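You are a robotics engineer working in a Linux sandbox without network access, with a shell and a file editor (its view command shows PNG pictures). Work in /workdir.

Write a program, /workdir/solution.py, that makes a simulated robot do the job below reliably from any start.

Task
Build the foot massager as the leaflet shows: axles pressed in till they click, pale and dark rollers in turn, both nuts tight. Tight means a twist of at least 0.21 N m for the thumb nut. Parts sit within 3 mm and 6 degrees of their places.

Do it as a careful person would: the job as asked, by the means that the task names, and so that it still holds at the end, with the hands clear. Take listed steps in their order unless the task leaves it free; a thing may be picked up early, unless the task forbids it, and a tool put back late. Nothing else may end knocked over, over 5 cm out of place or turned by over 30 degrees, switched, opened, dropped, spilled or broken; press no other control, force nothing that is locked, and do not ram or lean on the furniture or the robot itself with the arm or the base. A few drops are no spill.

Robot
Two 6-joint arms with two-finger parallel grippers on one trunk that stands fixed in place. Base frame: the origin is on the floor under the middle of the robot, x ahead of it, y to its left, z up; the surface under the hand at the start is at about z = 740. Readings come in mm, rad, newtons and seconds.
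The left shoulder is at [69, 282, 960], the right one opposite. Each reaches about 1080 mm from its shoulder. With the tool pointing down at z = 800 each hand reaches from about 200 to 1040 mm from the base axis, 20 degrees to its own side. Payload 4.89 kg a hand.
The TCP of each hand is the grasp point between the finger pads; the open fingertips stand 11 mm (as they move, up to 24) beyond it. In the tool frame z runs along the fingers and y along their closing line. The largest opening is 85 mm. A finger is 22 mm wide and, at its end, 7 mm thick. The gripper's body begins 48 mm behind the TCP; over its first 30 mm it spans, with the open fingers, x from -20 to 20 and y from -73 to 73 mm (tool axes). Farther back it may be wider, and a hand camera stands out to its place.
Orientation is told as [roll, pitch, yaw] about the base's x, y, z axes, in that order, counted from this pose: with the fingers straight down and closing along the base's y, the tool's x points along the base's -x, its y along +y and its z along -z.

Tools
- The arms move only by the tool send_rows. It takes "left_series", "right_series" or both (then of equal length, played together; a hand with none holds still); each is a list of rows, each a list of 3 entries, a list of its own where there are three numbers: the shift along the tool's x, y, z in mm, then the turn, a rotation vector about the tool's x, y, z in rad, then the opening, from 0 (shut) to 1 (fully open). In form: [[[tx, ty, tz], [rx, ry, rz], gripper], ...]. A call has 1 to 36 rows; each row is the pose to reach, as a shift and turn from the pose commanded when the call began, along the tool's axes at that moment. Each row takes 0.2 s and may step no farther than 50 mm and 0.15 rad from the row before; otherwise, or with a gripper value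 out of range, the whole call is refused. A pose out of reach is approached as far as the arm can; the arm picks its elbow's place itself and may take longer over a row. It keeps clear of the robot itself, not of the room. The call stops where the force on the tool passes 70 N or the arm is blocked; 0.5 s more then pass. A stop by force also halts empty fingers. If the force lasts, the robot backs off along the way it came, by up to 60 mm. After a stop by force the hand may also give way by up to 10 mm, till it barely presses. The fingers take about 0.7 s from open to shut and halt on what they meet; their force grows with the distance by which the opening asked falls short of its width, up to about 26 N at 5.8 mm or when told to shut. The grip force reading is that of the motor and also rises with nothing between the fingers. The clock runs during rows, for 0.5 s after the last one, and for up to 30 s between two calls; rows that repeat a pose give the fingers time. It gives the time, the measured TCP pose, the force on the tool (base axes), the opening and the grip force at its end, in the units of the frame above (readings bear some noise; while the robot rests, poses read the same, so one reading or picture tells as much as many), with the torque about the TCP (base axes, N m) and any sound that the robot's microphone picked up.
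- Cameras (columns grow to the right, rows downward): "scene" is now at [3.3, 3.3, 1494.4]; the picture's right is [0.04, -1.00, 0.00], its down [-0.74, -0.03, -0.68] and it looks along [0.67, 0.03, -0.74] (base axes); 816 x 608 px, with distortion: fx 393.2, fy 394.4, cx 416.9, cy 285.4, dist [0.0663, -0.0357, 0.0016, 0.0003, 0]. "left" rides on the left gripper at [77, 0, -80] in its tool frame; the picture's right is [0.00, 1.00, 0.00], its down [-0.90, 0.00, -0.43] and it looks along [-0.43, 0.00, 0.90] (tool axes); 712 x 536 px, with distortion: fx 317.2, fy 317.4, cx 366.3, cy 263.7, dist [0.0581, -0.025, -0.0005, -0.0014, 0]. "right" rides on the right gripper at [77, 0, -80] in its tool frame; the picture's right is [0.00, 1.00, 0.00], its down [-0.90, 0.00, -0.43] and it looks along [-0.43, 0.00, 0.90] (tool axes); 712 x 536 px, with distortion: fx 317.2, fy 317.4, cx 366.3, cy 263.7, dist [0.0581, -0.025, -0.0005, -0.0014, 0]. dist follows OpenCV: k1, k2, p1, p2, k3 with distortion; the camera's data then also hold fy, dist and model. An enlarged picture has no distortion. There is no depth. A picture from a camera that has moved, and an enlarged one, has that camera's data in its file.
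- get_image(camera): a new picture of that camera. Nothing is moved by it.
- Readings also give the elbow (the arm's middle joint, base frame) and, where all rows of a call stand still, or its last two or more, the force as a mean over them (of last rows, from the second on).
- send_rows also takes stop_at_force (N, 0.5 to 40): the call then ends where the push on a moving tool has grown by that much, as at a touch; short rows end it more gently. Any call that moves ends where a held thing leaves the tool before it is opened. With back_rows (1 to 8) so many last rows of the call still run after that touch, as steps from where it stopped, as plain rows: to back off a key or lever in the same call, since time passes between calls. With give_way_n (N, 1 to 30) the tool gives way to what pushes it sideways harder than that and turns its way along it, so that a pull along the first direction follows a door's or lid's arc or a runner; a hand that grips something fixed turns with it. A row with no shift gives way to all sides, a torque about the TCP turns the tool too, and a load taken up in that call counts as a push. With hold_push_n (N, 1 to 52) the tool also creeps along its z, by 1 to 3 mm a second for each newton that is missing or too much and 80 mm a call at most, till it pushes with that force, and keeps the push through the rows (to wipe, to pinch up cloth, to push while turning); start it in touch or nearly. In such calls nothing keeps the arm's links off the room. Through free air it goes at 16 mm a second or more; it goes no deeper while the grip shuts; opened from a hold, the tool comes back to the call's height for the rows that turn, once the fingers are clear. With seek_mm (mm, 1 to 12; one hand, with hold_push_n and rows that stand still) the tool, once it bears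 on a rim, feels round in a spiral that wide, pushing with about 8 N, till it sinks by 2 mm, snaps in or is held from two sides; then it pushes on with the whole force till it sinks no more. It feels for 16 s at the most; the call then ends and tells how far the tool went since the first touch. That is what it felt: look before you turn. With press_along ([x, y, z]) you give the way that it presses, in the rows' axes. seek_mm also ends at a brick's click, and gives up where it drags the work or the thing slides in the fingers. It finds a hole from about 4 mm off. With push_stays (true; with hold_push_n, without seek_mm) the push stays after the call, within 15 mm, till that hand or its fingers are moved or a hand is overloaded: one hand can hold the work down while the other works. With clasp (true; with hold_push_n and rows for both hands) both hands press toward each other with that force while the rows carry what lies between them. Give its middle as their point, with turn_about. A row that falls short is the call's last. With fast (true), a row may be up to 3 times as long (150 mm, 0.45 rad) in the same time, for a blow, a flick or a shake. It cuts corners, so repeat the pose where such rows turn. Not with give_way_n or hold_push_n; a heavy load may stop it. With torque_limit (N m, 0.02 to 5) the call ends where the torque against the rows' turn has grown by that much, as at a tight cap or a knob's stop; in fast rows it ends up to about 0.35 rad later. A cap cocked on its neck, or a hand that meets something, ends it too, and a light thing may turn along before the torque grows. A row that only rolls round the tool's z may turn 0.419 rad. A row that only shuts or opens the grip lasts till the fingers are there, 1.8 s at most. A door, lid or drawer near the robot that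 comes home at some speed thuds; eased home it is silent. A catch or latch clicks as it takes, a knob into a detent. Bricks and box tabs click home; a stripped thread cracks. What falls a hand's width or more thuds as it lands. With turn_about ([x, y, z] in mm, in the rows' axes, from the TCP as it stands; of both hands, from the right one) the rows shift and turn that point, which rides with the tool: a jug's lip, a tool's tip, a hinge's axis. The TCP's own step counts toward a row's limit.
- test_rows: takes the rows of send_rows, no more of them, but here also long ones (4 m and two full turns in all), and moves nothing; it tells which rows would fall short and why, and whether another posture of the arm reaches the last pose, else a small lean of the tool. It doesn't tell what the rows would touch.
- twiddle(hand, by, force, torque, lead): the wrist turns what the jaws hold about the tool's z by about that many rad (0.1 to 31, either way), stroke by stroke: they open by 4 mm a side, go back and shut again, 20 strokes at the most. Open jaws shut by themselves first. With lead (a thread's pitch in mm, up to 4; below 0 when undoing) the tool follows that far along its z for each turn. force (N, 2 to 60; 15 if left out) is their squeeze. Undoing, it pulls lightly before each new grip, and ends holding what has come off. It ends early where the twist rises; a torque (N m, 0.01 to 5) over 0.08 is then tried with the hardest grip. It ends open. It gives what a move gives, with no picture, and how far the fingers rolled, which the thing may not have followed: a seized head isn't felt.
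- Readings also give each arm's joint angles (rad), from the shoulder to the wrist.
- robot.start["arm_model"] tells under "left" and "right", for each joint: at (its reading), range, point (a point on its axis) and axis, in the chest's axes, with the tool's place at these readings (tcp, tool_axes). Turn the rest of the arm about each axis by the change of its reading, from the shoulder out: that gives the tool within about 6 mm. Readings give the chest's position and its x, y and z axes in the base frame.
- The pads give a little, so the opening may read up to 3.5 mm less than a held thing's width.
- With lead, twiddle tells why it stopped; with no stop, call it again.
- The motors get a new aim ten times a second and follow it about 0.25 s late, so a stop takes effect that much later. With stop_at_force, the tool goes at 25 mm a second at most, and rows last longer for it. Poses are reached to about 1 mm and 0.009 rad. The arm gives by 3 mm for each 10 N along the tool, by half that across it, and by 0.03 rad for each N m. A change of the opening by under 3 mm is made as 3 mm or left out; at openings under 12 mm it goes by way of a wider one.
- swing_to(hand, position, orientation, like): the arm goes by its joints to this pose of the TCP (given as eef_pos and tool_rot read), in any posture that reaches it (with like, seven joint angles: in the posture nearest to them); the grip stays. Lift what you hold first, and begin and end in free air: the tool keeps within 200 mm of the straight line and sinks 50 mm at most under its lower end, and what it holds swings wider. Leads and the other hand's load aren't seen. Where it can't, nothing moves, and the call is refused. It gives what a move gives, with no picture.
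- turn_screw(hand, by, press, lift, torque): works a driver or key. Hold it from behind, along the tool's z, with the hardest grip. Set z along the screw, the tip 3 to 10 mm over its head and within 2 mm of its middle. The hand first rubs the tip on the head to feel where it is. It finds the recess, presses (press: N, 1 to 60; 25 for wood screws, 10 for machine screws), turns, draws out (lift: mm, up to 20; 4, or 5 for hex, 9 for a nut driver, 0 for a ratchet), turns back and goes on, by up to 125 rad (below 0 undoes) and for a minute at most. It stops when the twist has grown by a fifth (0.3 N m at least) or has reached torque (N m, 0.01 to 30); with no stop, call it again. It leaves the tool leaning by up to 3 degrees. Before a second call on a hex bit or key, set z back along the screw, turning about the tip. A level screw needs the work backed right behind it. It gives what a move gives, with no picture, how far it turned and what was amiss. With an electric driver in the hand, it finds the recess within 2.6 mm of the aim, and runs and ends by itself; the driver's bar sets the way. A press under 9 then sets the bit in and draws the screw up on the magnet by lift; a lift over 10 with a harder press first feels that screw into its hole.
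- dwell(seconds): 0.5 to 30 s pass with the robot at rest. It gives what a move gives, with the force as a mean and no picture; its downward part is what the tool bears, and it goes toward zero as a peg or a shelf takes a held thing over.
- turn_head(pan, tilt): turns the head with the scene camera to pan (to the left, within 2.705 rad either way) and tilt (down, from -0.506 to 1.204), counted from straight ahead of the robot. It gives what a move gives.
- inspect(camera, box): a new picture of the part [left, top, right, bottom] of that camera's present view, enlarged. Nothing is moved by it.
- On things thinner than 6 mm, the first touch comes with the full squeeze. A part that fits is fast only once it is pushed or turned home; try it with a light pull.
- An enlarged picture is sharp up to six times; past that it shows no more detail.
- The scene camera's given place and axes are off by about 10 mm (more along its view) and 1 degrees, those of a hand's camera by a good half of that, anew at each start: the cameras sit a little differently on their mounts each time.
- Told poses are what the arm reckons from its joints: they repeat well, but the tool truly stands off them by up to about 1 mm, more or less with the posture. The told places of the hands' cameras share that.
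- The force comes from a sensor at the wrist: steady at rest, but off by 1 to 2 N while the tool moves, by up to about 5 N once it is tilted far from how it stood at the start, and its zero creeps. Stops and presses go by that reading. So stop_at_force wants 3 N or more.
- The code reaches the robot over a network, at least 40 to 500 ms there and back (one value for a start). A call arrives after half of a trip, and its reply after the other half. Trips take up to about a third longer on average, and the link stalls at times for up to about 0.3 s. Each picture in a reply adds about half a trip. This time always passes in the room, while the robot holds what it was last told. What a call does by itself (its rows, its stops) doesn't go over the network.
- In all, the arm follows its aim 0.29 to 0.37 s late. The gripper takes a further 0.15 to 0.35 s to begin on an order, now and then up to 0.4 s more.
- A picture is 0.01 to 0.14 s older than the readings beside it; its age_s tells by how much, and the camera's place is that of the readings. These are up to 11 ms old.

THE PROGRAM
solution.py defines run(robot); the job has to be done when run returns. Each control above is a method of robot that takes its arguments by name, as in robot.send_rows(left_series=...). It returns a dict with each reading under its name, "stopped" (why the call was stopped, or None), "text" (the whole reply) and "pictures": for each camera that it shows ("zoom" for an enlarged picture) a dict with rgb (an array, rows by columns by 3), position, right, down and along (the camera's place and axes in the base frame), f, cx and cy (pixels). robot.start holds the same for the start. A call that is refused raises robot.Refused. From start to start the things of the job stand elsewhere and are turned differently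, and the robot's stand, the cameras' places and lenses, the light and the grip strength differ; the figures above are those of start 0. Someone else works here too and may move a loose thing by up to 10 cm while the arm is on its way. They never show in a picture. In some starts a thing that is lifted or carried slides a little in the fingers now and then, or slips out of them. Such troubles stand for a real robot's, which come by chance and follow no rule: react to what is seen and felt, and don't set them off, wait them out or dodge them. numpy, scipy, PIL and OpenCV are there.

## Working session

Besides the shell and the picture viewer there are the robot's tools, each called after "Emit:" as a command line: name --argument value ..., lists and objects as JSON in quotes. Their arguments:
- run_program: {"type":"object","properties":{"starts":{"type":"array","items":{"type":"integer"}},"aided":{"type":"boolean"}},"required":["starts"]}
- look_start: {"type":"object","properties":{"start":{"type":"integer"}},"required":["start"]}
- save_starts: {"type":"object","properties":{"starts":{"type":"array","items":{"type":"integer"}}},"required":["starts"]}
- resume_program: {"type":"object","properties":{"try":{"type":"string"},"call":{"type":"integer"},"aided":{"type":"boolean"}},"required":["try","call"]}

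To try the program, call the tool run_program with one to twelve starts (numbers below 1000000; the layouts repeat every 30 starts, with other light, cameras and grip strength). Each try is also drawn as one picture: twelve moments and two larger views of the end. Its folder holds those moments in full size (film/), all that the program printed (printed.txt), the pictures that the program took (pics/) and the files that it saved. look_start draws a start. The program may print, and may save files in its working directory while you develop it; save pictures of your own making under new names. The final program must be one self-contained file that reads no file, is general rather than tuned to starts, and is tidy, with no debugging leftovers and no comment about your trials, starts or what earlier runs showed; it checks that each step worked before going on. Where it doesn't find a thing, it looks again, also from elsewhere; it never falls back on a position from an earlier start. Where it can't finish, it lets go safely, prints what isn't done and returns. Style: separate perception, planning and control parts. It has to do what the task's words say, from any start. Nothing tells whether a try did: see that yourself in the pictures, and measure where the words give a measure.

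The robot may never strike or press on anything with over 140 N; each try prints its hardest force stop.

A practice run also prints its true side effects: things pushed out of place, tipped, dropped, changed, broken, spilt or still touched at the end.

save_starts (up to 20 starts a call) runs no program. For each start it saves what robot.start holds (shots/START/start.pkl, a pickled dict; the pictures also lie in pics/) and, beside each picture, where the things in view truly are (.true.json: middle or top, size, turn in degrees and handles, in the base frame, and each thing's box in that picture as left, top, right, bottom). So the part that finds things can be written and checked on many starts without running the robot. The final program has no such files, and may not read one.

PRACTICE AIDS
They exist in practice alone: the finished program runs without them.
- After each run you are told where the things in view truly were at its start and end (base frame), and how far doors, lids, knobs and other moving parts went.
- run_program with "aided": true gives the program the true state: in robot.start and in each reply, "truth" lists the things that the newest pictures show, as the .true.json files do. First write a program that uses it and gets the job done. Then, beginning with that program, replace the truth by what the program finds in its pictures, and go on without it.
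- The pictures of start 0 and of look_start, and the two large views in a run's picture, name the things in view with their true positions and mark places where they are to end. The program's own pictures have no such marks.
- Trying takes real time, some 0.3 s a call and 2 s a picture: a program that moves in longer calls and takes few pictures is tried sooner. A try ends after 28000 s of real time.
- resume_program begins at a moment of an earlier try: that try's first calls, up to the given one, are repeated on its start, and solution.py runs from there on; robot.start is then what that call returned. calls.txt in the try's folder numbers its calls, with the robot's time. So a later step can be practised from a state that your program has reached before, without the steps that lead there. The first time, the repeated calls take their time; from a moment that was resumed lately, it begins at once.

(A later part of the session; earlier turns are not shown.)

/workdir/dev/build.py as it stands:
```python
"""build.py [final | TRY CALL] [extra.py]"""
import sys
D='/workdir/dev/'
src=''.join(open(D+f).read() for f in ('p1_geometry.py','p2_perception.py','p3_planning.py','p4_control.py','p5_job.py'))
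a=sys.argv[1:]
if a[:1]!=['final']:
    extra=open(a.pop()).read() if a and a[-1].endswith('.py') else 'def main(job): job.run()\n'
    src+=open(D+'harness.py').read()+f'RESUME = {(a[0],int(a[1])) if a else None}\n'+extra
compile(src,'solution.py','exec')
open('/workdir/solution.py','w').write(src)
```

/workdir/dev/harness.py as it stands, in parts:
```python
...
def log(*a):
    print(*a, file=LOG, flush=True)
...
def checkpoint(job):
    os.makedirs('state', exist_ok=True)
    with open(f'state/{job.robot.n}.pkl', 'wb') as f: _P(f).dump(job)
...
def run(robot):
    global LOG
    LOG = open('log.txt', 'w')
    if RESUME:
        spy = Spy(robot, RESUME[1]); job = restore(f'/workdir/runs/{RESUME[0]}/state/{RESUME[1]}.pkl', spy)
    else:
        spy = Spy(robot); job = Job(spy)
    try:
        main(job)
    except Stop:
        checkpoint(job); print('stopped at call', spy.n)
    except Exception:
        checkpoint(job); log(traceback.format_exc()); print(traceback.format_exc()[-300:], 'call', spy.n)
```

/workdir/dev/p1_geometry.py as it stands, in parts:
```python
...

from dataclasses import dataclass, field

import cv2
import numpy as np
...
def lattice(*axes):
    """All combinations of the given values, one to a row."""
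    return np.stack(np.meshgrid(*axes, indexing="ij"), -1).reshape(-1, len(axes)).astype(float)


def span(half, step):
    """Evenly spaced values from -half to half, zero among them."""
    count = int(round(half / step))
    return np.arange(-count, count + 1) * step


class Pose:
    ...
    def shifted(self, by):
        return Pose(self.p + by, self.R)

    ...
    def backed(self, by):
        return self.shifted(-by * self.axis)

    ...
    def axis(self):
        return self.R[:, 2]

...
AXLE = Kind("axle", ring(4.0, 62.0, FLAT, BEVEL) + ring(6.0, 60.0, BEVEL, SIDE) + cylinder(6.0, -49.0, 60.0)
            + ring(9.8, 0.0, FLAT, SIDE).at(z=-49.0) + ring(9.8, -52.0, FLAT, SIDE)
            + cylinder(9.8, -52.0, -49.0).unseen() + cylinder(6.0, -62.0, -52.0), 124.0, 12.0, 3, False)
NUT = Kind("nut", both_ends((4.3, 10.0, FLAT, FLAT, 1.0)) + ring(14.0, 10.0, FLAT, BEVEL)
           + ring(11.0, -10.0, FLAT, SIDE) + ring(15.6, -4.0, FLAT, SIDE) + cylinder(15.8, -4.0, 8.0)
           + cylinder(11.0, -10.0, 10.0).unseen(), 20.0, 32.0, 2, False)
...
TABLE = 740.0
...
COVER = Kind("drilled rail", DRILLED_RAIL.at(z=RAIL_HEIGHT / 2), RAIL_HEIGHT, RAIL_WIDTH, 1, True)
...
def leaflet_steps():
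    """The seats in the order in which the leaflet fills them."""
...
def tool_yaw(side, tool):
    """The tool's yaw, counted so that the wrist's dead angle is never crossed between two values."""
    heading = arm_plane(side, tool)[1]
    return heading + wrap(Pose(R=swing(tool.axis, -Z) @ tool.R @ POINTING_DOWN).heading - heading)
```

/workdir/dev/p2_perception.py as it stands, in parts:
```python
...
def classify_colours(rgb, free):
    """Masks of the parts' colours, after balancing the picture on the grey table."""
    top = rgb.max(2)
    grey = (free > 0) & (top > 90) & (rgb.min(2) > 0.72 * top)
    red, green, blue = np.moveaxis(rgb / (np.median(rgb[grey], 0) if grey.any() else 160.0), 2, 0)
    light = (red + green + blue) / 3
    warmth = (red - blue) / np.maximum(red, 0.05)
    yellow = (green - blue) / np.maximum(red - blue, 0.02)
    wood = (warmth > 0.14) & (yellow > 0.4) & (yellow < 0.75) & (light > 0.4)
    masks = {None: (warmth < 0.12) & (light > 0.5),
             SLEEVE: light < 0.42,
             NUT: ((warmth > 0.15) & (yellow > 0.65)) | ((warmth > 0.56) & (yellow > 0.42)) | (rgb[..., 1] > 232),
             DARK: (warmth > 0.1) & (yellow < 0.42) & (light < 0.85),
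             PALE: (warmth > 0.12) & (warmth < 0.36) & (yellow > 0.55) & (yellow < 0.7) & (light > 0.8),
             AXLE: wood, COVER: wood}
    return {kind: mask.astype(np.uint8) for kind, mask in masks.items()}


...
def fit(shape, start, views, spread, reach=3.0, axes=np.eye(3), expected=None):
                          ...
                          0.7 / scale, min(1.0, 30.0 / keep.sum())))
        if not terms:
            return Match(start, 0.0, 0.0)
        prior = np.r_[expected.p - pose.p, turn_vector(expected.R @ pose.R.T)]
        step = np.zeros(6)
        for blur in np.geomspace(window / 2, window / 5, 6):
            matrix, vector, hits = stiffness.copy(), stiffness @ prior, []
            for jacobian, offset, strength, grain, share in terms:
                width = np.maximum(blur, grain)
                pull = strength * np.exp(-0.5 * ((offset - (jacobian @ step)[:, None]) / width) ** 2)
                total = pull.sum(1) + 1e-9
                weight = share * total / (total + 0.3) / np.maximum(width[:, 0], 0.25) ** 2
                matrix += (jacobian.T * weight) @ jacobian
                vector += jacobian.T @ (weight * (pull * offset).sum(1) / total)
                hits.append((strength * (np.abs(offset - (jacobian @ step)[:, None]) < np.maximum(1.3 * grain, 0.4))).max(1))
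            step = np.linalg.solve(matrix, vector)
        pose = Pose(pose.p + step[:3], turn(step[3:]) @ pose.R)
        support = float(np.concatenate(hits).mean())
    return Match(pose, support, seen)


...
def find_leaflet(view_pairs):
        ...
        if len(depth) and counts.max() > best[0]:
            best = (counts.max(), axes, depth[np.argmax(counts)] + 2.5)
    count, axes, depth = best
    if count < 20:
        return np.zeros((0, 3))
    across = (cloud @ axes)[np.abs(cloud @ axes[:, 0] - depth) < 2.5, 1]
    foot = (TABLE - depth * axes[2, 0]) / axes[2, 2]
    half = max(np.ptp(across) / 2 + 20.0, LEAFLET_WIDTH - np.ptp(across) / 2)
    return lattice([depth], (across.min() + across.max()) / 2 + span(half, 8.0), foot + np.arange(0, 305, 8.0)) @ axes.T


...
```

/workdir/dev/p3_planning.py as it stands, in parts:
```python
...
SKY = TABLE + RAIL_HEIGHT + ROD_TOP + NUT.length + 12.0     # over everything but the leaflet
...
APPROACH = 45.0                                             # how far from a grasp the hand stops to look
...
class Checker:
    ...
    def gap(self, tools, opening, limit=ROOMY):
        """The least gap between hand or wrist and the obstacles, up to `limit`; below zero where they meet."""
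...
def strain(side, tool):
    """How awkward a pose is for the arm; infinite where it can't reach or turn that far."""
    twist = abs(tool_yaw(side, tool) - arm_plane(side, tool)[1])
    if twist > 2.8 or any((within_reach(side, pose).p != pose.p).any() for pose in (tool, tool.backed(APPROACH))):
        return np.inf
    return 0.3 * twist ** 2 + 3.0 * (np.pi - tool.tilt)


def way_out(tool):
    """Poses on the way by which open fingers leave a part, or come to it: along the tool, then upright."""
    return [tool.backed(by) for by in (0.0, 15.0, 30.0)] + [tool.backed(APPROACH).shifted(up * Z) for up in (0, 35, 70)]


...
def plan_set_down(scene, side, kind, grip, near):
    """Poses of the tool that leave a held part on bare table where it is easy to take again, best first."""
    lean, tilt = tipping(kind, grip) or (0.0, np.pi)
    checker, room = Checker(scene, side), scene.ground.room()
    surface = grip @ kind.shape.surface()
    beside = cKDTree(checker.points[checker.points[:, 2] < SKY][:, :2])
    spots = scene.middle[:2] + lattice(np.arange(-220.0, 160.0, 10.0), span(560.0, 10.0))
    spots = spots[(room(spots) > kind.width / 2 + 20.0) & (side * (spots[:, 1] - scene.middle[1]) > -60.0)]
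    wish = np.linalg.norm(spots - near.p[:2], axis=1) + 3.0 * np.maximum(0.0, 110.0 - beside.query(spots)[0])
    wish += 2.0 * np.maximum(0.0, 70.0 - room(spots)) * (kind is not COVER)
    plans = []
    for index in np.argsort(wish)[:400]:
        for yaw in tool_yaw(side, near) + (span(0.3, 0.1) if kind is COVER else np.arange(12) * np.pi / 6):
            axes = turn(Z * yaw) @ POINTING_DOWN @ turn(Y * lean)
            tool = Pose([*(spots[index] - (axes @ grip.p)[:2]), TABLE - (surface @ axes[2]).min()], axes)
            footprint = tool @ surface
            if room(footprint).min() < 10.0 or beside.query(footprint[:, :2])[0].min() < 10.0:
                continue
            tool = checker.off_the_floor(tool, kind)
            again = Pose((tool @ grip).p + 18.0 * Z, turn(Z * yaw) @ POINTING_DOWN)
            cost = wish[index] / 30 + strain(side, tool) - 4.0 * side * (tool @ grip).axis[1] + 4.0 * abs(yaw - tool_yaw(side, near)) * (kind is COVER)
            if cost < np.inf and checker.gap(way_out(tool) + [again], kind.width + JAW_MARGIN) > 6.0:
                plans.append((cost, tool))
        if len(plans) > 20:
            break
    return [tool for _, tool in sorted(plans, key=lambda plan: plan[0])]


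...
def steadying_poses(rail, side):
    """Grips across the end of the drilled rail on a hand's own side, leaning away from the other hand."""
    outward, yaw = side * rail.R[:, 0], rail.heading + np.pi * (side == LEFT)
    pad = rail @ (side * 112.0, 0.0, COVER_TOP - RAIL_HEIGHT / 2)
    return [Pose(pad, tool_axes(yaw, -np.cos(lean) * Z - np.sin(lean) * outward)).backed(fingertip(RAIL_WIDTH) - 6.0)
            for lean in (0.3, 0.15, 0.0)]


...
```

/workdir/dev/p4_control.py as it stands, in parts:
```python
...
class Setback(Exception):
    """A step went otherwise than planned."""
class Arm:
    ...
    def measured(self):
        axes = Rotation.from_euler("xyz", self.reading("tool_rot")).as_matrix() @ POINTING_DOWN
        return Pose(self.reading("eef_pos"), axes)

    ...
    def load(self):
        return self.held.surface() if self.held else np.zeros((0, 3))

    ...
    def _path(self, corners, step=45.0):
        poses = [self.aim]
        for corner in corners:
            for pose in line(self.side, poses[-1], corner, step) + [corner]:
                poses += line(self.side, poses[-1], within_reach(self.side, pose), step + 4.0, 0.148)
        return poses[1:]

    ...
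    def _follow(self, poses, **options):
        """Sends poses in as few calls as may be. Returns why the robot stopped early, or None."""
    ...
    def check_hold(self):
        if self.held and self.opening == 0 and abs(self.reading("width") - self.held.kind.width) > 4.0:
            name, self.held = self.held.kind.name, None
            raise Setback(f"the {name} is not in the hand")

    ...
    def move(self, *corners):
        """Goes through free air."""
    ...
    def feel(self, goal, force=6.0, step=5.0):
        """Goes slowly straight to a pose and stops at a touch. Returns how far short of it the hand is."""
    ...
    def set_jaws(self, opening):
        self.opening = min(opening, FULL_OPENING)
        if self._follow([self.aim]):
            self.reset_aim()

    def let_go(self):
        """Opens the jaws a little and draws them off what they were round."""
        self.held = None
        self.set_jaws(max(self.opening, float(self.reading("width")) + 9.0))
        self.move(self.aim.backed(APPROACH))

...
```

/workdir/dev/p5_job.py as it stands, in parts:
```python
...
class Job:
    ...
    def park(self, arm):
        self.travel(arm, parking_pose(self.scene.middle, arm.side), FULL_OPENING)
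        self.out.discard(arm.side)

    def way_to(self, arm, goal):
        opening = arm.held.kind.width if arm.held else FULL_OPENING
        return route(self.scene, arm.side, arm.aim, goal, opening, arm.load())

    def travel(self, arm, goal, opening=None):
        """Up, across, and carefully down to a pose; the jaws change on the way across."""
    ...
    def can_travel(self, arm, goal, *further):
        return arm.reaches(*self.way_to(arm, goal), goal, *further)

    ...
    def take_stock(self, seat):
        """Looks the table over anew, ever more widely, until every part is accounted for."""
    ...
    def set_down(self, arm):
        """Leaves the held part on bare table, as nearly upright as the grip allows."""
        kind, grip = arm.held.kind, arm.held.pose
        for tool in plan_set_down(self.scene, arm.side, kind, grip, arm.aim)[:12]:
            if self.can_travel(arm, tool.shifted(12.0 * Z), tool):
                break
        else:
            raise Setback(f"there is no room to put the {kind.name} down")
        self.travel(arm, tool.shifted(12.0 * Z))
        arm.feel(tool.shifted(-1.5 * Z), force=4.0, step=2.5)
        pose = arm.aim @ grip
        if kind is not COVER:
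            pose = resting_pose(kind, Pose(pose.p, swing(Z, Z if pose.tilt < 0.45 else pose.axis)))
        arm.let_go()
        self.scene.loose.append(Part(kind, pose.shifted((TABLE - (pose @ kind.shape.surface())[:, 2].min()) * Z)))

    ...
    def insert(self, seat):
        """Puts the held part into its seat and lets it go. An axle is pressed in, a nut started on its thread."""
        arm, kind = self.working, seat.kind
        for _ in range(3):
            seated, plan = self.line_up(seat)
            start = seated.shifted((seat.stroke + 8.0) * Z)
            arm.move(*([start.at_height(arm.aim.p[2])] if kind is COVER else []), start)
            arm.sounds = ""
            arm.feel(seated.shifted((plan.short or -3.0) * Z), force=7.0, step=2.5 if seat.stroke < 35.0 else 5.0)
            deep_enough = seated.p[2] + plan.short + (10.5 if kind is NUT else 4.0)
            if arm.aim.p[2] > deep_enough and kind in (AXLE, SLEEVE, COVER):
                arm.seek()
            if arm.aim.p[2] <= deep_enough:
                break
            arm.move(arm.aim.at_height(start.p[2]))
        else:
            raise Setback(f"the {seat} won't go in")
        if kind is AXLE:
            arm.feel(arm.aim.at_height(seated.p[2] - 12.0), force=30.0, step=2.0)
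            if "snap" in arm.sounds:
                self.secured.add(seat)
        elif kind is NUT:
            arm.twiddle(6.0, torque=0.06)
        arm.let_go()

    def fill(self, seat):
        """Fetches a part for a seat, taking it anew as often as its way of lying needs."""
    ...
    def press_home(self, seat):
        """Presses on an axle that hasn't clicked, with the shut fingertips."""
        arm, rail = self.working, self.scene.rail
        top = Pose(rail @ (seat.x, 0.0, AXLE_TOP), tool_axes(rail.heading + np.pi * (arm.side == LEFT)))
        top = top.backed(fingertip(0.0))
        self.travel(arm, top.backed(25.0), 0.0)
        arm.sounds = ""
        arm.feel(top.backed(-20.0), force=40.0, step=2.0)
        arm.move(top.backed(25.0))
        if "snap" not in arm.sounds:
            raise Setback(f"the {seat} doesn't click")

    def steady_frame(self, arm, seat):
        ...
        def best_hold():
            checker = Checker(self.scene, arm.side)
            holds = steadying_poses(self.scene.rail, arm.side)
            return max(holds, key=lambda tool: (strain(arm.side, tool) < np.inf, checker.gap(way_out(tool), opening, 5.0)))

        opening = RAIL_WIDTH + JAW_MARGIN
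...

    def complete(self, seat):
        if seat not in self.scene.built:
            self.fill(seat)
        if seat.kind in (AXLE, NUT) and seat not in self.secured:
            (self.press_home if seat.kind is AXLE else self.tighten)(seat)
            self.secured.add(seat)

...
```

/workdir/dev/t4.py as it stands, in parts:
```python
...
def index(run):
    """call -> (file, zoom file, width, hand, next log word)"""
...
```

View /workdir/v/a.png

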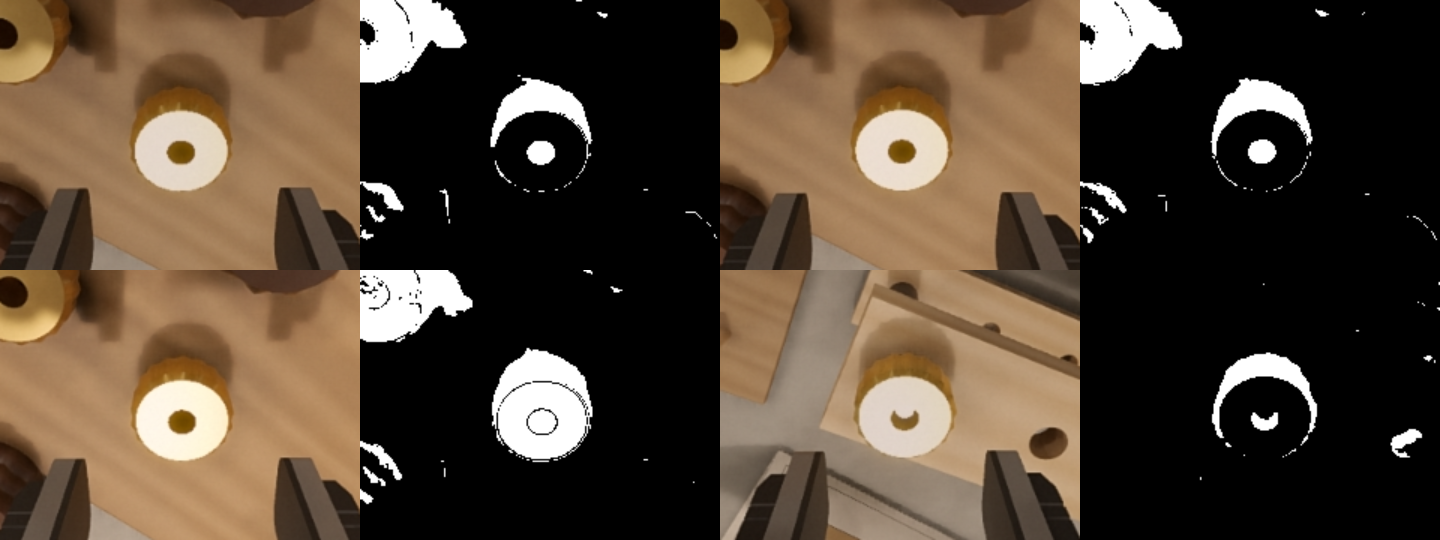

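```bash
cd /workdir; for r in runs/008_* runs/012* runs/014_* runs/015_*; do echo $r $(ls -l --time-style=+%T $r/pics | awk 'NR>1{print $6}' | sort | sed -n '1p;$p') $(stat -c %y $r/log.txt 2>/dev/null| cut -c12-19) $(stat -c %y $r/film.png| cut -c12-19) $(tail -1 $r/calls.txt | cut -c1-30) npics $(ls $r/pics/*.png | wc -l); done; nproc; du -sh runs; df -h /workdir | tail -1
```

```text
runs/008_start0 00:00:00 00:00:00 00:00:00 40 66.8 s send_rows npics 21
runs/008_start1 00:00:00 00:00:00 00:00:00 40 65.4 s send_rows npics 21
runs/008_start10 00:00:00 00:00:00 00:00:00 40 69.3 s send_rows npics 21
runs/008_start11 00:00:00 00:00:00 00:00:00 40 88.8 s send_rows npics 21
runs/008_start2 00:00:00 00:00:00 00:00:00 40 72.5 s send_rows npics 21
runs/008_start3 00:00:00 00:00:00 00:00:00 40 66.5 s send_rows npics 21
runs/008_start4 00:00:00 00:00:00 00:00:00 40 74.3 s send_rows npics 21
runs/008_start5 00:00:00 00:00:00 00:00:00 40 66.0 s send_rows npics 21
runs/008_start6 00:00:00 00:00:00 00:00:00 40 71.4 s send_rows npics 21
runs/008_start7 00:00:00 00:00:00 00:00:00 40 66.4 s send_rows npics 21
runs/008_start8 00:00:00 00:00:00 00:00:00 40 77.3 s send_rows npics 21
runs/008_start9 00:00:00 00:00:00 00:00:00 40 74.7 s send_rows npics 21
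runs/012_start0 00:00:00 00:00:00 15:42:31 00:00:00 401 807.4 s send_rows npics 68
runs/014_start0 00:00:00 00:00:00 16:51:22 00:00:00 208 587.6 s send_rows npics 49
runs/014_start2 00:00:00 00:00:00 16:54:09 00:00:00 226 673.2 s get_image npics 52
runs/014_start9 00:00:00 00:00:00 16:46:47 00:00:00 230 516.8 s send_rows npics 63
runs/015_start0 00:00:00 00:00:00 17:45:51 00:00:00 201 765.0 s send_rows npics 50
runs/015_start2 00:00:00 00:00:00 17:47:24 00:00:00 213 865.9 s send_rows npics 47
runs/015_start9 00:00:00 00:00:00 17:53:38 00:00:00 251 955.1 s send_rows npics 61
2
1.1G	runs
/dev/vda        252G  2.5G   79G   3% /
```

```bash
cd /workdir; cat dev/t1.py | head -40; grep -E "heard" runs/012_start0/log.txt | cut -c1-330 | head -5; grep -B2 -A3 -m1 "heard" runs/012_start0/log.txt | cut -c1-250; free -m; cat runs/008_start0/calls.txt | head -5; stat -c '%y %n' runs/008_*/* | grep -v 00:00:00 | sort | cut -c12-19,36- | head -30
```

```text
import pickle,json,time,sys
exec(open('/workdir/dev/p1_geometry.py').read()+open('/workdir/dev/p2_perception.py').read())
np.set_printoptions(precision=2,suppress=True,linewidth=170)
def cover_hand(v,pos,rot,width):
    tool=Pose(pos,Rotation.from_euler('xyz',rot).as_matrix()@POINTING_DOWN)
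    v.cover([tool@lattice(*[np.linspace(a,b,4) for a,b in box.T]) for box in gripper_boxes(width)[:9]]); v.tool=tool
def load(run,corr):
    d=pickle.load(open(f'/workdir/runs/{run}/data.pkl','rb')); out={}; k=0
    for x in d:
        if x['hand']=='scene': continue
        c=corr[x['hand']]; v=View(x['pic'],Pose(c[:3],turn(c[3:6]))); cover_hand(v,x['pos'],x['rot'],x.get('width') or 85)
        n=x['name']
        if n=='cal': n+=str(k); k+=1
        out[n]=v
    return out
def draw(v,items,scale=1):
    im=v.rgb[:,:,::-1].copy(); im[v.free==0]=im[v.free==0]//2+np.array([60,0,0],np.uint8)
    im=cv2.resize(im,None,fx=scale,fy=scale,interpolation=cv2.INTER_CUBIC)
    for shape,pose in items:
        for u in v.outline(shape,pose)[1]: cv2.circle(im,tuple(np.round((u+.5)*scale-.5).astype(int).tolist()),1,(0,255,0),-1)
    return im
sys.path.insert(0,'/workdir'); from montage import montage
def load8(i):
    C,P=pickle.load(open(f'/workdir/runs/008_start{i}/corr.pkl','rb'))
    return load(f'008_start{i}',C),[Pose(*p) for p in P]
def truth(i): return json.load(open(f'/workdir/shots/{i}/pics/000_scene.true.json'))['things']
def cmap(v):
    im=np.zeros_like(v.rgb)
    for k,c in ((None,(90,90,90)),(AXLE,(0,110,200)),(PALE,(255,255,255)),(DARK,(0,0,255)),(NUT,(0,255,255)),(SLEEVE,(255,100,0))):
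        im[v.colour_map(k)>0]=c
    im[v.free==0]=0
    return im
               total        used        free      shared  buff/cache   available
Mem:            3984         301        3584          13         320        3682
Swap:              0           0           0
1 3.8 s send_rows
2 5.6 s send_rows
3 8.9 s send_rows
4 9.0 s get_image
5 12.0 s send_rows
14:29:33 runs/008_start3/solution.py
14:29:37 runs/008_start9/solution.py
14:29:40 runs/008_start1/solution.py
14:29:41 runs/008_start2/solution.py
14:31:00 runs/008_start7/solution.py
14:31:05 runs/008_start0/solution.py
14:31:11 runs/008_start8/solution.py
14:31:11 runs/008_start10/solution.py
14:31:24 runs/008_start3/printed.txt
14:31:37 runs/008_start1/printed.txt
14:31:47 runs/008_start2/printed.txt
14:31:47 runs/008_start9/printed.txt
14:32:00 runs/008_start3/pics
14:32:04 runs/008_start3/data.pkl
14:32:04 runs/008_start3/corr.pkl
14:32:15 runs/008_start1/pics
14:32:18 runs/008_start1/data.pkl
14:32:18 runs/008_start1/corr.pkl
14:32:26 runs/008_start3/film
14:32:27 runs/008_start2/pics
14:32:30 runs/008_start9/pics
14:32:32 runs/008_start2/data.pkl
14:32:32 runs/008_start2/corr.pkl
14:32:34 runs/008_start9/data.pkl
14:32:34 runs/008_start9/corr.pkl
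14:32:35 runs/008_start11/solution.py
14:32:36 runs/008_start1/film
14:32:43 runs/008_start5/solution.py
14:32:46 runs/008_start6/solution.py
14:32:46 runs/008_start4/solution.py
```

```bash
cd /workdir; grep -E -B3 -A2 "30.0\}" runs/012_start0/log.txt | cut -c1-300 | head -30; grep -rhE -o "heard.*" runs/*/log.txt | sort | uniq -c | cut -c1-200; grep -n "sounds\|heard" dev/p4_control.py
```

```text
      3 heard': 'snap'}
      1 heard': 'thud'}
      1 heard': 'thud, thud'}
27:        self.sounds = ""
90:        self.sounds += str(reply.get("heard", ""))
```

```bash
cd /workdir; grep -rE -B2 -A2 "heard': 'snap" runs/*/log.txt | cut -c1-330 | head -24
```

```text
runs/011_start0/log.txt-  #49 93.0 send l n2  [659.3, -37.6, 889.3] [0.0, -0.003, -1.583] F [-0.5, -0.2, 0.1] M 0.01 w 11.8 25.6  
runs/011_start0/log.txt-  #50 95.8 send l n10 {'stop_at_force': 7.0} [659.5, -37.5, 870.4] [-0.002, -0.005, -1.583] F [0.1, -0.7, 1.5] M 0.01 w 11.8 25.6 stopped in row 10 (left hand): TOUCH 
runs/011_start0/log.txt:  #51 97.8 send l n7 {'stop_at_force': 30.0} [659.7, -38.3, 868.9] [0.0, -0.007, -1.581] F [-3.1, -0.4, 19.9] M 0.03 w 11.8 26.1  {'heard': 'snap'}
runs/011_start0/log.txt-  #52 99.4 send l n1  [660.1, -38.4, 869.0] [0.0, -0.003, -1.581] F [-0.2, -0.1, 0.5] M 0.0 w 20.7 0.0  
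runs/011_start0/log.txt-  #53 100.5 send l n2  [659.6, -37.2, 904.3] [0.0, -0.003, -1.581] F [-0.3, 0.1, 0.4] M 0.0 w 20.7 0.0  
--
runs/011_start0/log.txt-  #68 127.6 send l n2  [660.7, 13.5, 886.5] [-0.003, -0.003, -1.58] F [-0.3, 0.5, 0.4] M -0.01 w 11.8 26.2  
runs/011_start0/log.txt-  #69 130.2 send l n10 {'stop_at_force': 7.0} [660.5, 13.4, 869.3] [-0.003, -0.003, -1.58] F [-0.2, -0.2, 0.9] M 0.0 w 11.8 25.8 stopped in row 10 (left hand): TOUCH 
runs/011_start0/log.txt:  #70 132.4 send l n8 {'stop_at_force': 30.0} [661.0, 13.0, 866.3] [-0.002, -0.005, -1.58] F [-3.8, -0.1, 19.1] M 0.03 w 11.5 25.8  {'heard': 'snap'}
runs/011_start0/log.txt-  #71 134.2 send l n1  [661.0, 13.0, 866.4] [-0.003, -0.005, -1.58] F [0.2, 0.1, 0.6] M 0.01 w 20.4 0.1  
runs/011_start0/log.txt-  #72 135.3 send l n2  [661.0, 13.4, 902.3] [-0.002, -0.005, -1.58] F [0.0, 0.0, -0.2] M -0.01 w 20.4 0.2  
--
runs/011_start0/log.txt-  #87 162.5 send l n2  [661.7, 66.5, 888.4] [-0.005, -0.002, -1.579] F [0.1, -0.3, 0.5] M 0.01 w 11.5 25.9  
runs/011_start0/log.txt-  #88 165.2 send l n10 {'stop_at_force': 7.0} [661.9, 66.3, 870.3] [-0.007, -0.002, -1.579] F [-1.0, 0.0, 6.9] M 0.01 w 11.5 25.7  
runs/011_start0/log.txt:  #89 167.1 send l n6 {'stop_at_force': 30.0} [662.2, 66.0, 868.6] [-0.004, -0.005, -1.579] F [-5.4, 1.4, 21.6] M 0.01 w 11.5 25.7  {'heard': 'snap'}
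runs/011_start0/log.txt-  #90 168.8 send l n1  [662.2, 65.8, 867.7] [-0.004, -0.004, -1.579] F [-0.3, 0.0, 0.4] M 0.01 w 20.4 0.0  
runs/011_start0/log.txt-  #91 169.9 send l n2  [661.6, 67.0, 903.7] [-0.004, -0.004, -1.579] F [0.1, -0.2, 0.6] M -0.02 w 20.4 0.0  
```

```bash
cd /workdir; python3 - <<'EOF'
import re
def sub(f,a,b):
    s=open(f).read(); assert s.count(a)==1,(f,a,s.count(a)); open(f,'w').write(s.replace(a,b))
P2,P3,P5='dev/p2_perception.py','dev/p3_planning.py','dev/p5_job.py'
sub(P2,"""    masks = {None:""","""    glint = (light > 1.42) | (rgb[..., 1] > 232)
    masks = {None:""")
sub(P2,"| (rgb[..., 1] > 232),\n","| glint,\n")
sub(P2,"""                hits.append((strength * (np.abs(offset - (jacobian @ step)[:, None]) < np.maximum(1.3 * grain, 0.4))).max(1))
""","""                hits.append((strength * (np.abs(miss) < np.maximum(1.3 * grain, 0.4))).max(1))
""")
sub(P2,"""                width = np.maximum(blur, grain)
                pull = strength * np.exp(-0.5 * ((offset - (jacobian @ step)[:, None]) / width) ** 2)
""","""                width, miss = np.maximum(blur, grain), offset - (jacobian @ step)[:, None]
                pull = strength * np.exp(-0.5 * (miss / width) ** 2)
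""")
sub(P2,"""    return lattice([depth], (across.min() + across.max()) / 2 + span(half, 8.0), foot + np.arange(0, 305, 8.0)) @ axes.T
""","""    centre = (across.min() + across.max()) / 2
    return lattice([depth], centre + span(half, 8.0), foot + np.arange(0, 305, 8.0)) @ axes.T
""")
sub(P3,"""            cost = wish[index] / 30 + strain(side, tool) - 4.0 * side * (tool @ grip).axis[1] + 4.0 * abs(yaw - tool_yaw(side, near)) * (kind is COVER)
""","""            cost = wish[index] / 30 + strain(side, tool) - 4.0 * side * (tool @ grip).axis[1]
            cost += 4.0 * abs(yaw - tool_yaw(side, near)) * (kind is COVER)
""")
sub(P3,"""    return [tool.backed(by) for by in (0.0, 15.0, 30.0)] + [tool.backed(APPROACH).shifted(up * Z) for up in (0, 35, 70)]
""","""    clear = tool.backed(APPROACH)
    return [tool.backed(by) for by in (0.0, 15.0, 30.0)] + [clear.shifted(up * Z) for up in (0.0, 35.0, 70.0)]
""")
sub(P5,"seated.p[2] - 12.0), force=30.0","seated.p[2] - 16.0), force=30.0")
sub(P5,'''        """Presses on an axle that hasn't clicked, with the shut fingertips."""''','''        """Presses on an axle that wasn't heard to click, with the shut fingertips and twice the force it takes."""''')
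sub(P5,'''        arm.feel(top.backed(-20.0), force=40.0, step=2.0)
        arm.move(top.backed(25.0))
        if "snap" not in arm.sounds:
''','''        arm.feel(top.backed(-25.0), force=40.0, step=2.0)
        flush = abs(arm.measured().p[2] - top.p[2]) < 2.0
        arm.move(top.backed(25.0))
        if "snap" not in arm.sounds and not flush:
''')
sub(P5,"""            holds = steadying_poses(self.scene.rail, arm.side)
            return max(holds, key=lambda tool: (strain(arm.side, tool) < np.inf, checker.gap(way_out(tool), opening, 5.0)))
""","""            return max(steadying_poses(self.scene.rail, arm.side),
                       key=lambda tool: (strain(arm.side, tool) < np.inf, checker.gap(way_out(tool), opening, 5.0)))
""")
s=open(P5).read()
i=s.index("    def complete(self, seat):")
s=s[:i]+'''    def is_done(self, seat):
        return seat in (self.secured if seat.kind in (AXLE, NUT) else self.scene.built if self.scene else ())

    def complete(self, seat):
        if seat not in self.scene.built:
            self.fill(seat)
        if not self.is_done(seat):
            (self.press_home if seat.kind is AXLE else self.tighten)(seat)
            self.secured.add(seat)

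    def free_hands(self):
        """Puts down or lets go whatever the hands have, and draws them back."""
        for arm in (self.arms[side] for side in self.out):
            if arm.held:
                self.set_down(arm)
            elif arm.aim.p[2] < SKY + 20.0:
                arm.let_go()

    def recover(self, seat):
        self.free_hands()
        self.take_stock(seat)

    def withdraw(self):
        self.free_hands()
        for side in list(self.out):
            self.park(self.arms[side])

    def keep_trying(self, step, remedy=None):
        """Runs a step until it works, with a remedy after each setback. Returns whether it did."""
        for attempt in range(ATTEMPTS):
            try:
                if attempt and remedy:
                    remedy()
                step()
                return True
            except (Setback, self.robot.Refused) as setback:
                print(f"Setback: {setback}.")
        return False

    def run(self):
        seats = leaflet_steps()
        if self.keep_trying(self.get_bearings):
            for seat in seats:
                if not self.keep_trying(partial(self.complete, seat), partial(self.recover, seat)):
                    break
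        undone = [str(seat) for seat in seats if not self.is_done(seat)]
        if not self.keep_trying(self.withdraw):
            undone.append("drawing the hands clear")
        print(f"Not done: {', '.join(undone)}." if undone else "The foot massager is built and both nuts are tight.")


def run(robot):
    Job(robot).run()
'''
open(P5,'w').write(s)
sub('dev/p1_geometry.py',"from dataclasses import dataclass, field\n","from dataclasses import dataclass, field\nfrom functools import partial\n")
sub(P5,'''        for tool in plan_set_down(self.scene, arm.side, kind, grip, arm.aim)[:12]:
            if self.can_travel(arm, tool.shifted(12.0 * Z), tool):
                break
        else:
            raise Setback(f"there is no room to put the {kind.name} down")
        self.travel(arm, tool.shifted(12.0 * Z))
        arm.feel(tool.shifted(-1.5 * Z), force=4.0, step=2.5)
''','''        plans = plan_set_down(self.scene, arm.side, kind, grip, arm.aim)[:12]
        tool = next((tool for tool in plans if self.can_travel(arm, tool.shifted(12.0 * Z), tool)), None)
        if tool is None:
            tool = arm.aim.shifted((TABLE - (arm.aim @ arm.load())[:, 2].min()) * Z)
        else:
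            self.travel(arm, tool.shifted(12.0 * Z))
        arm.feel(tool.shifted(-1.5 * Z), force=4.0, step=2.5)
''')
sub(P5,'''"""Leaves the held part on bare table, as nearly upright as the grip allows."""''','''"""Leaves the held part on bare table, as nearly upright as the grip allows; failing that, where it is."""''')
sub('dev/harness.py',"""        checkpoint(job); log(traceback.format_exc()); print(traceback.format_exc()[-300:], 'call', spy.n)
""","""        checkpoint(job); log(traceback.format_exc()); print(traceback.format_exc()[-300:], 'call', spy.n)
    import resource; log('== END rss', resource.getrusage(0).ru_maxrss // 1024, 'cpu', time.process_time())
""")
EOF
cat > dev/m3.py <<'EOF'
# fault injection: FAULTS[start key] = [(kind name, nth carry of that kind, share of the way)]
ATTEMPTS = 7
import collections
CARRIES = collections.Counter(); DUE = []
_pick = Job.pick
def _pick2(s, grasp):
    _pick(s, grasp); name = grasp.part.kind.name; CARRIES[name] += 1
    DUE[:] = [f for f in FAULTS if f[:2] == (name, CARRIES[name])]
Job.pick = _pick2
_travel = Job.travel
def _travel2(s, arm, goal, opening=None):
    if arm.held and DUE:
        share = DUE.pop()[2]; corners = s.way_to(arm, goal)
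        corners.insert(0, arm.aim.shifted(np.clip(corners[0].p[2] - arm.aim.p[2], 0.0, 14.0) * Z))
        path = arm._path(corners); k = max(1, int(share * len(path)))
        arm._follow(path[:k]); log('== INJECT drop', arm.held.kind.name, (arm.aim @ arm.held.pose).p)
        arm.set_jaws(arm.held.kind.width + 8); arm.move(arm.aim.shifted(40 * Z)); arm.set_jaws(0.0); arm.check_hold()
    return _travel(s, arm, goal, opening)
Job.travel = _travel2
def main(job):
    global FAULTS
    start = int(os.getcwd().split('start')[-1].split('/')[0]) if 'start' in os.getcwd() else -1
    FAULTS = PLAN.get(start, []); log('== faults', os.getcwd(), FAULTS)
    job.run()
EOF
cat > dev/w1.py <<'EOF'
PLAN = {3: [('axle', 2, 0.5), ('pale roller', 3, 0.6), ('sleeve', 1, 0.4)], 5: [('axle', 3, 0.2), ('dark roller', 2, 0.3), ('sleeve', 2, 0.7), ('drilled rail', 1, 0.15)]}
EOF
cat dev/m3.py dev/w1.py > dev/tmp.py; python3 dev/build.py dev/tmp.py; awk 'length>120{print FILENAME": "FNR}' dev/p[1-5]*.py; python3 -c "import solution"; head -3 runs/015_start0/printed.txt; ls runs/015_start0
```

```text
Setback: the nut is no longer where it was.
calls.txt
film
film.png
log.txt
pics
printed.txt
solution.py
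state
```

Emit:
run_program --starts '[1,3,4,5]'

```text
start 1: the program ran to its end; ended at 1024 s after 510 calls; force stops 0; side effects: none; picture: runs/016_start1/film.png
truly, at the start (base frame, mm): rod rail middle [672.0, 132.0, 816.0], turned -92.0 degrees; pale roller middle [551.0, 492.0, 760.0], turned -15.0 degrees; dark roller middle [623.0, -88.0, 760.0], turned -92.0 degrees; pale roller middle [562.0, -60.0, 760.0], turned -157.0 degrees; dark roller middle [666.0, 526.0, 760.0], turned -15.0 degrees; pale roller middle [562.0, 429.0, 760.0], turned -95.0 degrees; dark roller middle [620.0, -168.0, 760.0], turned -92.0 degrees; pale roller middle [542.0, -165.0, 760.0], turned -92.0 degrees; dark roller middle [640.0, 422.0, 760.0], turned -95.0 degrees; pale roller middle [555.0, 349.0, 760.0], turned -95.0 degrees; dark roller middle [617.0, -248.0, 760.0], turned -92.0 degrees; pale roller middle [533.0, -267.0, 760.0], turned -175.0 degrees; dark roller middle [633.0, 343.0, 760.0], turned -95.0 degrees; spacer sleeve middle [703.0, -76.0, 799.0], turned -92.0 degrees; spacer sleeve middle [701.0, -136.0, 799.0], turned -92.0 degrees; drilled rail middle [527.0, 127.0, 749.0], turned -72.0 degrees
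truly, at the end (base frame, mm): rod rail middle [674.0, 133.0, 816.0], turned -93.0 degrees; pale roller middle [674.0, 133.0, 797.0], turned -130.0 degrees; dark roller middle [675.0, 134.0, 821.0], turned -25.0 degrees; pale roller middle [672.0, 81.0, 821.0], turned -94.0 degrees; dark roller middle [677.0, 185.0, 797.0], turned -129.0 degrees; pale roller middle [677.0, 185.0, 773.0], turned 118.0 degrees; dark roller middle [673.0, 82.0, 845.0], turned -16.0 degrees; pale roller middle [677.0, 186.0, 821.0], turned -15.0 degrees; dark roller middle [674.0, 132.0, 773.0], turned 173.0 degrees; pale roller middle [671.0, 81.0, 773.0], turned 162.0 degrees; dark roller middle [677.0, 186.0, 845.0], turned -8.0 degrees; pale roller middle [675.0, 133.0, 845.0], turned -89.0 degrees; dark roller middle [672.0, 81.0, 797.0], turned -121.0 degrees; spacer sleeve middle [670.0, 25.0, 809.0], turned -23.0 degrees; spacer sleeve middle [630.0, -373.0, 791.0], turned -122.0 degrees; drilled rail middle [527.0, 127.0, 749.0], turned -72.0 degrees
Setback: the dark roller is no longer where it was.
Setback: the hand can't get at the place of the left sleeve.
Setback: the hand can't get at the place of the left sleeve.
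Setback: the hand can't get at the place of the left sleeve.
Setback: the hand can't get at the place of the left sleeve.
Setback: the hand can't get at the place of the left sleeve.
Setback: the hand can't get at the place of the left sleeve.
Setback: the hand can't get at the place of the left sleeve.
Not done: left sleeve, drilled rail, right nut, left nut.

start 3: the program ran to its end; ended at 467 s after 204 calls; force stops 0; side effects: none; picture: runs/016_start3/film.png
truly, at the start (base frame, mm): rod rail middle [671.0, 29.0, 816.0], turned 69.0 degrees; pale roller middle [563.0, 420.0, 760.0], turned 139.0 degrees; dark roller middle [630.0, -185.0, 760.0], turned -90.0 degrees; pale roller middle [524.0, -156.0, 760.0], turned -27.0 degrees; dark roller middle [630.0, 404.0, 760.0], turned -85.0 degrees; pale roller middle [559.0, 318.0, 760.0], turned -85.0 degrees; dark roller middle [641.0, -289.0, 760.0], turned -91.0 degrees; pale roller middle [522.0, -230.0, 760.0], turned -3.0 degrees; dark roller middle [661.0, 338.0, 760.0], turned -132.0 degrees; pale roller middle [565.0, 238.0, 760.0], turned -85.0 degrees; dark roller middle [630.0, -345.0, 760.0], turned -90.0 degrees; pale roller middle [544.0, -337.0, 760.0], turned -41.0 degrees; dark roller middle [643.0, 244.0, 760.0], turned -85.0 degrees; spacer sleeve middle [710.0, -170.0, 799.0], turned -90.0 degrees; spacer sleeve middle [710.0, -230.0, 799.0], turned -90.0 degrees; drilled rail middle [526.0, 19.0, 749.0], turned -94.0 degrees
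truly, at the end (base frame, mm): rod rail middle [673.0, 29.0, 816.0], turned 69.0 degrees; pale roller middle [563.0, 420.0, 760.0], turned 139.0 degrees; dark roller middle [630.0, -185.0, 760.0], turned -90.0 degrees; pale roller middle [524.0, -156.0, 760.0], turned -27.0 degrees; dark roller middle [630.0, 404.0, 760.0], turned -85.0 degrees; pale roller middle [559.0, 318.0, 760.0], turned -85.0 degrees; dark roller middle [641.0, -289.0, 760.0], turned -91.0 degrees; pale roller middle [522.0, -230.0, 760.0], turned -3.0 degrees; dark roller middle [661.0, 338.0, 760.0], turned -132.0 degrees; pale roller middle [565.0, 238.0, 760.0], turned -85.0 degrees; dark roller middle [630.0, -345.0, 760.0], turned -90.0 degrees; pale roller middle [544.0, -337.0, 760.0], turned -41.0 degrees; dark roller middle [643.0, 244.0, 760.0], turned -85.0 degrees; spacer sleeve middle [710.0, -170.0, 799.0], turned -90.0 degrees; spacer sleeve middle [710.0, -230.0, 799.0], turned -90.0 degrees; drilled rail middle [526.0, 19.0, 749.0], turned -94.0 degrees
Setback: the axle is not in the hand.
Setback: the axle is no longer where it was.
Setback: the axle is no longer where it was.
Setback: the axle is no longer where it was.
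Setback: the axle is no longer where it was.
Setback: the axle is no longer where it was.
Setback: the axle is no longer where it was.
Setback: the axle is no longer where it was.
Not done: left axle, right pale roller of layer 1, middle dark roller of layer 1, left pale roller of layer 1, right dark roller of layer 2, middle pale roller of layer 2, left dark roller of layer 2, right pale roller of layer 3, middle dark roller of layer 3, left pale roller of layer 3, right dark roller of layer 4, middle pale roller of layer 4, left dark roller of layer 4, right sleeve, left sleeve, drilled rail, right nut, left nut.

start 4: the program ran to its end; ended at 1555 s after 557 calls; force stops 0; side effects: none; picture: runs/016_start4/film.png
truly, at the start (base frame, mm): rod rail middle [693.0, -68.0, 816.0], turned 120.0 degrees; pale roller middle [539.0, 320.0, 760.0], turned -85.0 degrees; dark roller middle [630.0, -285.0, 760.0], turned -90.0 degrees; pale roller middle [523.0, -267.0, 760.0], turned 100.0 degrees; dark roller middle [617.0, 326.0, 760.0], turned -85.0 degrees; pale roller middle [546.0, 240.0, 760.0], turned -85.0 degrees; dark roller middle [630.0, -365.0, 760.0], turned -90.0 degrees; pale roller middle [552.0, -365.0, 760.0], turned -90.0 degrees; dark roller middle [645.0, 260.0, 760.0], turned 23.0 degrees; pale roller middle [531.0, 147.0, 760.0], turned -131.0 degrees; dark roller middle [755.0, -384.0, 759.0], turned 175.0 degrees; pale roller middle [551.0, -465.0, 760.0], turned -172.0 degrees; dark roller middle [661.0, 175.0, 760.0], turned 117.0 degrees; spacer sleeve middle [710.0, -270.0, 799.0], turned -90.0 degrees; spacer sleeve middle [710.0, -330.0, 799.0], turned -90.0 degrees; drilled rail middle [538.0, -43.0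, 749.0], turned -97.0 degrees
truly, at the end (base frame, mm): rod rail middle [695.0, -69.0, 816.0], turned 120.0 degrees; pale roller middle [695.0, -69.0, 797.0], turned -142.0 degrees; dark roller middle [696.0, -69.0, 821.0], turned -155.0 degrees; pale roller middle [722.0, -113.0, 821.0], turned 37.0 degrees; dark roller middle [670.0, -24.0, 797.0], turned -148.0 degrees; pale roller middle [669.0, -24.0, 773.0], turned -124.0 degrees; dark roller middle [722.0, -114.0, 845.0], turned -139.0 degrees; pale roller middle [670.0, -24.0, 821.0], turned -137.0 degrees; dark roller middle [722.0, -114.0, 797.0], turned -15.0 degrees; pale roller middle [722.0, -114.0, 773.0], turned -180.0 degrees; dark roller middle [670.0, -24.0, 845.0], turned 120.0 degrees; pale roller middle [696.0, -69.0, 845.0], turned 142.0 degrees; dark roller middle [696.0, -69.0, 773.0], turned 79.0 degrees; spacer sleeve middle [750.0, -162.0, 809.0], turned -151.0 degrees; spacer sleeve middle [641.0, 25.0, 809.0], turned -148.0 degrees; drilled rail middle [696.0, -69.0, 869.0], turned 120.0 degrees
Setback: the middle pale roller of layer 2 doesn't show in its place.
Setback: the controller broke the call off; the robot may have moved.
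Setback: the right hand was held up: out of reach.
Setback: the controller broke the call off; the robot may have moved.
Setback: the left hand was held up: out of reach.
Setback: the controller broke the call off; the robot may have moved.
Setback: the left hand was held up: out of reach.
The foot massager is built and both nuts are tight.

start 5: the program ran to its end; ended at 1463 s after 452 calls; force stops 0; side effects: none; picture: runs/016_start5/film.png
truly, at the start (base frame, mm): rod rail middle [700.0, 20.0, 816.0], turned -70.0 degrees; pale roller middle [558.0, 396.0, 760.0], turned -53.0 degrees; dark roller middle [630.0, -185.0, 760.0], turned -90.0 degrees; pale roller middle [552.0, -185.0, 760.0], turned -90.0 degrees; dark roller middle [626.0, 431.0, 760.0], turned -32.0 degrees; pale roller middle [553.0, 320.0, 760.0], turned -86.0 degrees; dark roller middle [630.0, -265.0, 760.0], turned -90.0 degrees; pale roller middle [546.0, -283.0, 760.0], turned -30.0 degrees; dark roller middle [646.0, 326.0, 760.0], turned -48.0 degrees; pale roller middle [554.0, 259.0, 760.0], turned -65.0 degrees; dark roller middle [652.0, -326.0, 760.0], turned -87.0 degrees; pale roller middle [552.0, -345.0, 760.0], turned -90.0 degrees; dark roller middle [636.0, 246.0, 760.0], turned -86.0 degrees; spacer sleeve middle [710.0, -170.0, 799.0], turned -90.0 degrees; spacer sleeve middle [710.0, -230.0, 799.0], turned -90.0 degrees; drilled rail middle [566.0, 38.0, 749.0], turned -93.0 degrees
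truly, at the end (base frame, mm): rod rail middle [701.0, 20.0, 816.0], turned -70.0 degrees; pale roller middle [558.0, 396.0, 760.0], turned -53.0 degrees; dark roller middle [630.0, -185.0, 760.0], turned -90.0 degrees; pale roller middle [552.0, -185.0, 760.0], turned -90.0 degrees; dark roller middle [626.0, 431.0, 760.0], turned -32.0 degrees; pale roller middle [553.0, 320.0, 760.0], turned -86.0 degrees; dark roller middle [630.0, -265.0, 760.0], turned -90.0 degrees; pale roller middle [546.0, -283.0, 760.0], turned -30.0 degrees; dark roller middle [646.0, 326.0, 760.0], turned -48.0 degrees; pale roller middle [554.0, 259.0, 760.0], turned -65.0 degrees; dark roller middle [652.0, -326.0, 760.0], turned -87.0 degrees; pale roller middle [552.0, -345.0, 760.0], turned -90.0 degrees; dark roller middle [636.0, 246.0, 760.0], turned -86.0 degrees; spacer sleeve middle [710.0, -170.0, 799.0], turned -90.0 degrees; spacer sleeve middle [710.0, -230.0, 799.0], turned -90.0 degrees; drilled rail middle [566.0, 38.0, 749.0], turned -93.0 degrees
Setback: the axle is not in the hand.
Setback: no axle is to be seen.
Setback: no axle is to be seen.
Setback: no axle is to be seen.
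Setback: no axle is to be seen.
Setback: no axle is to be seen.
Setback: no axle is to be seen.
Not done: left axle, right pale roller of layer 1, middle dark roller of layer 1, left pale roller of layer 1, right dark roller of layer 2, middle pale roller of layer 2, left dark roller of layer 2, right pale roller of layer 3, middle dark roller of layer 3, left pale roller of layer 3, right dark roller of layer 4, middle pale roller of layer 4, left dark roller of layer 4, right sleeve, left sleeve, drilled rail, right nut, left nut.
```

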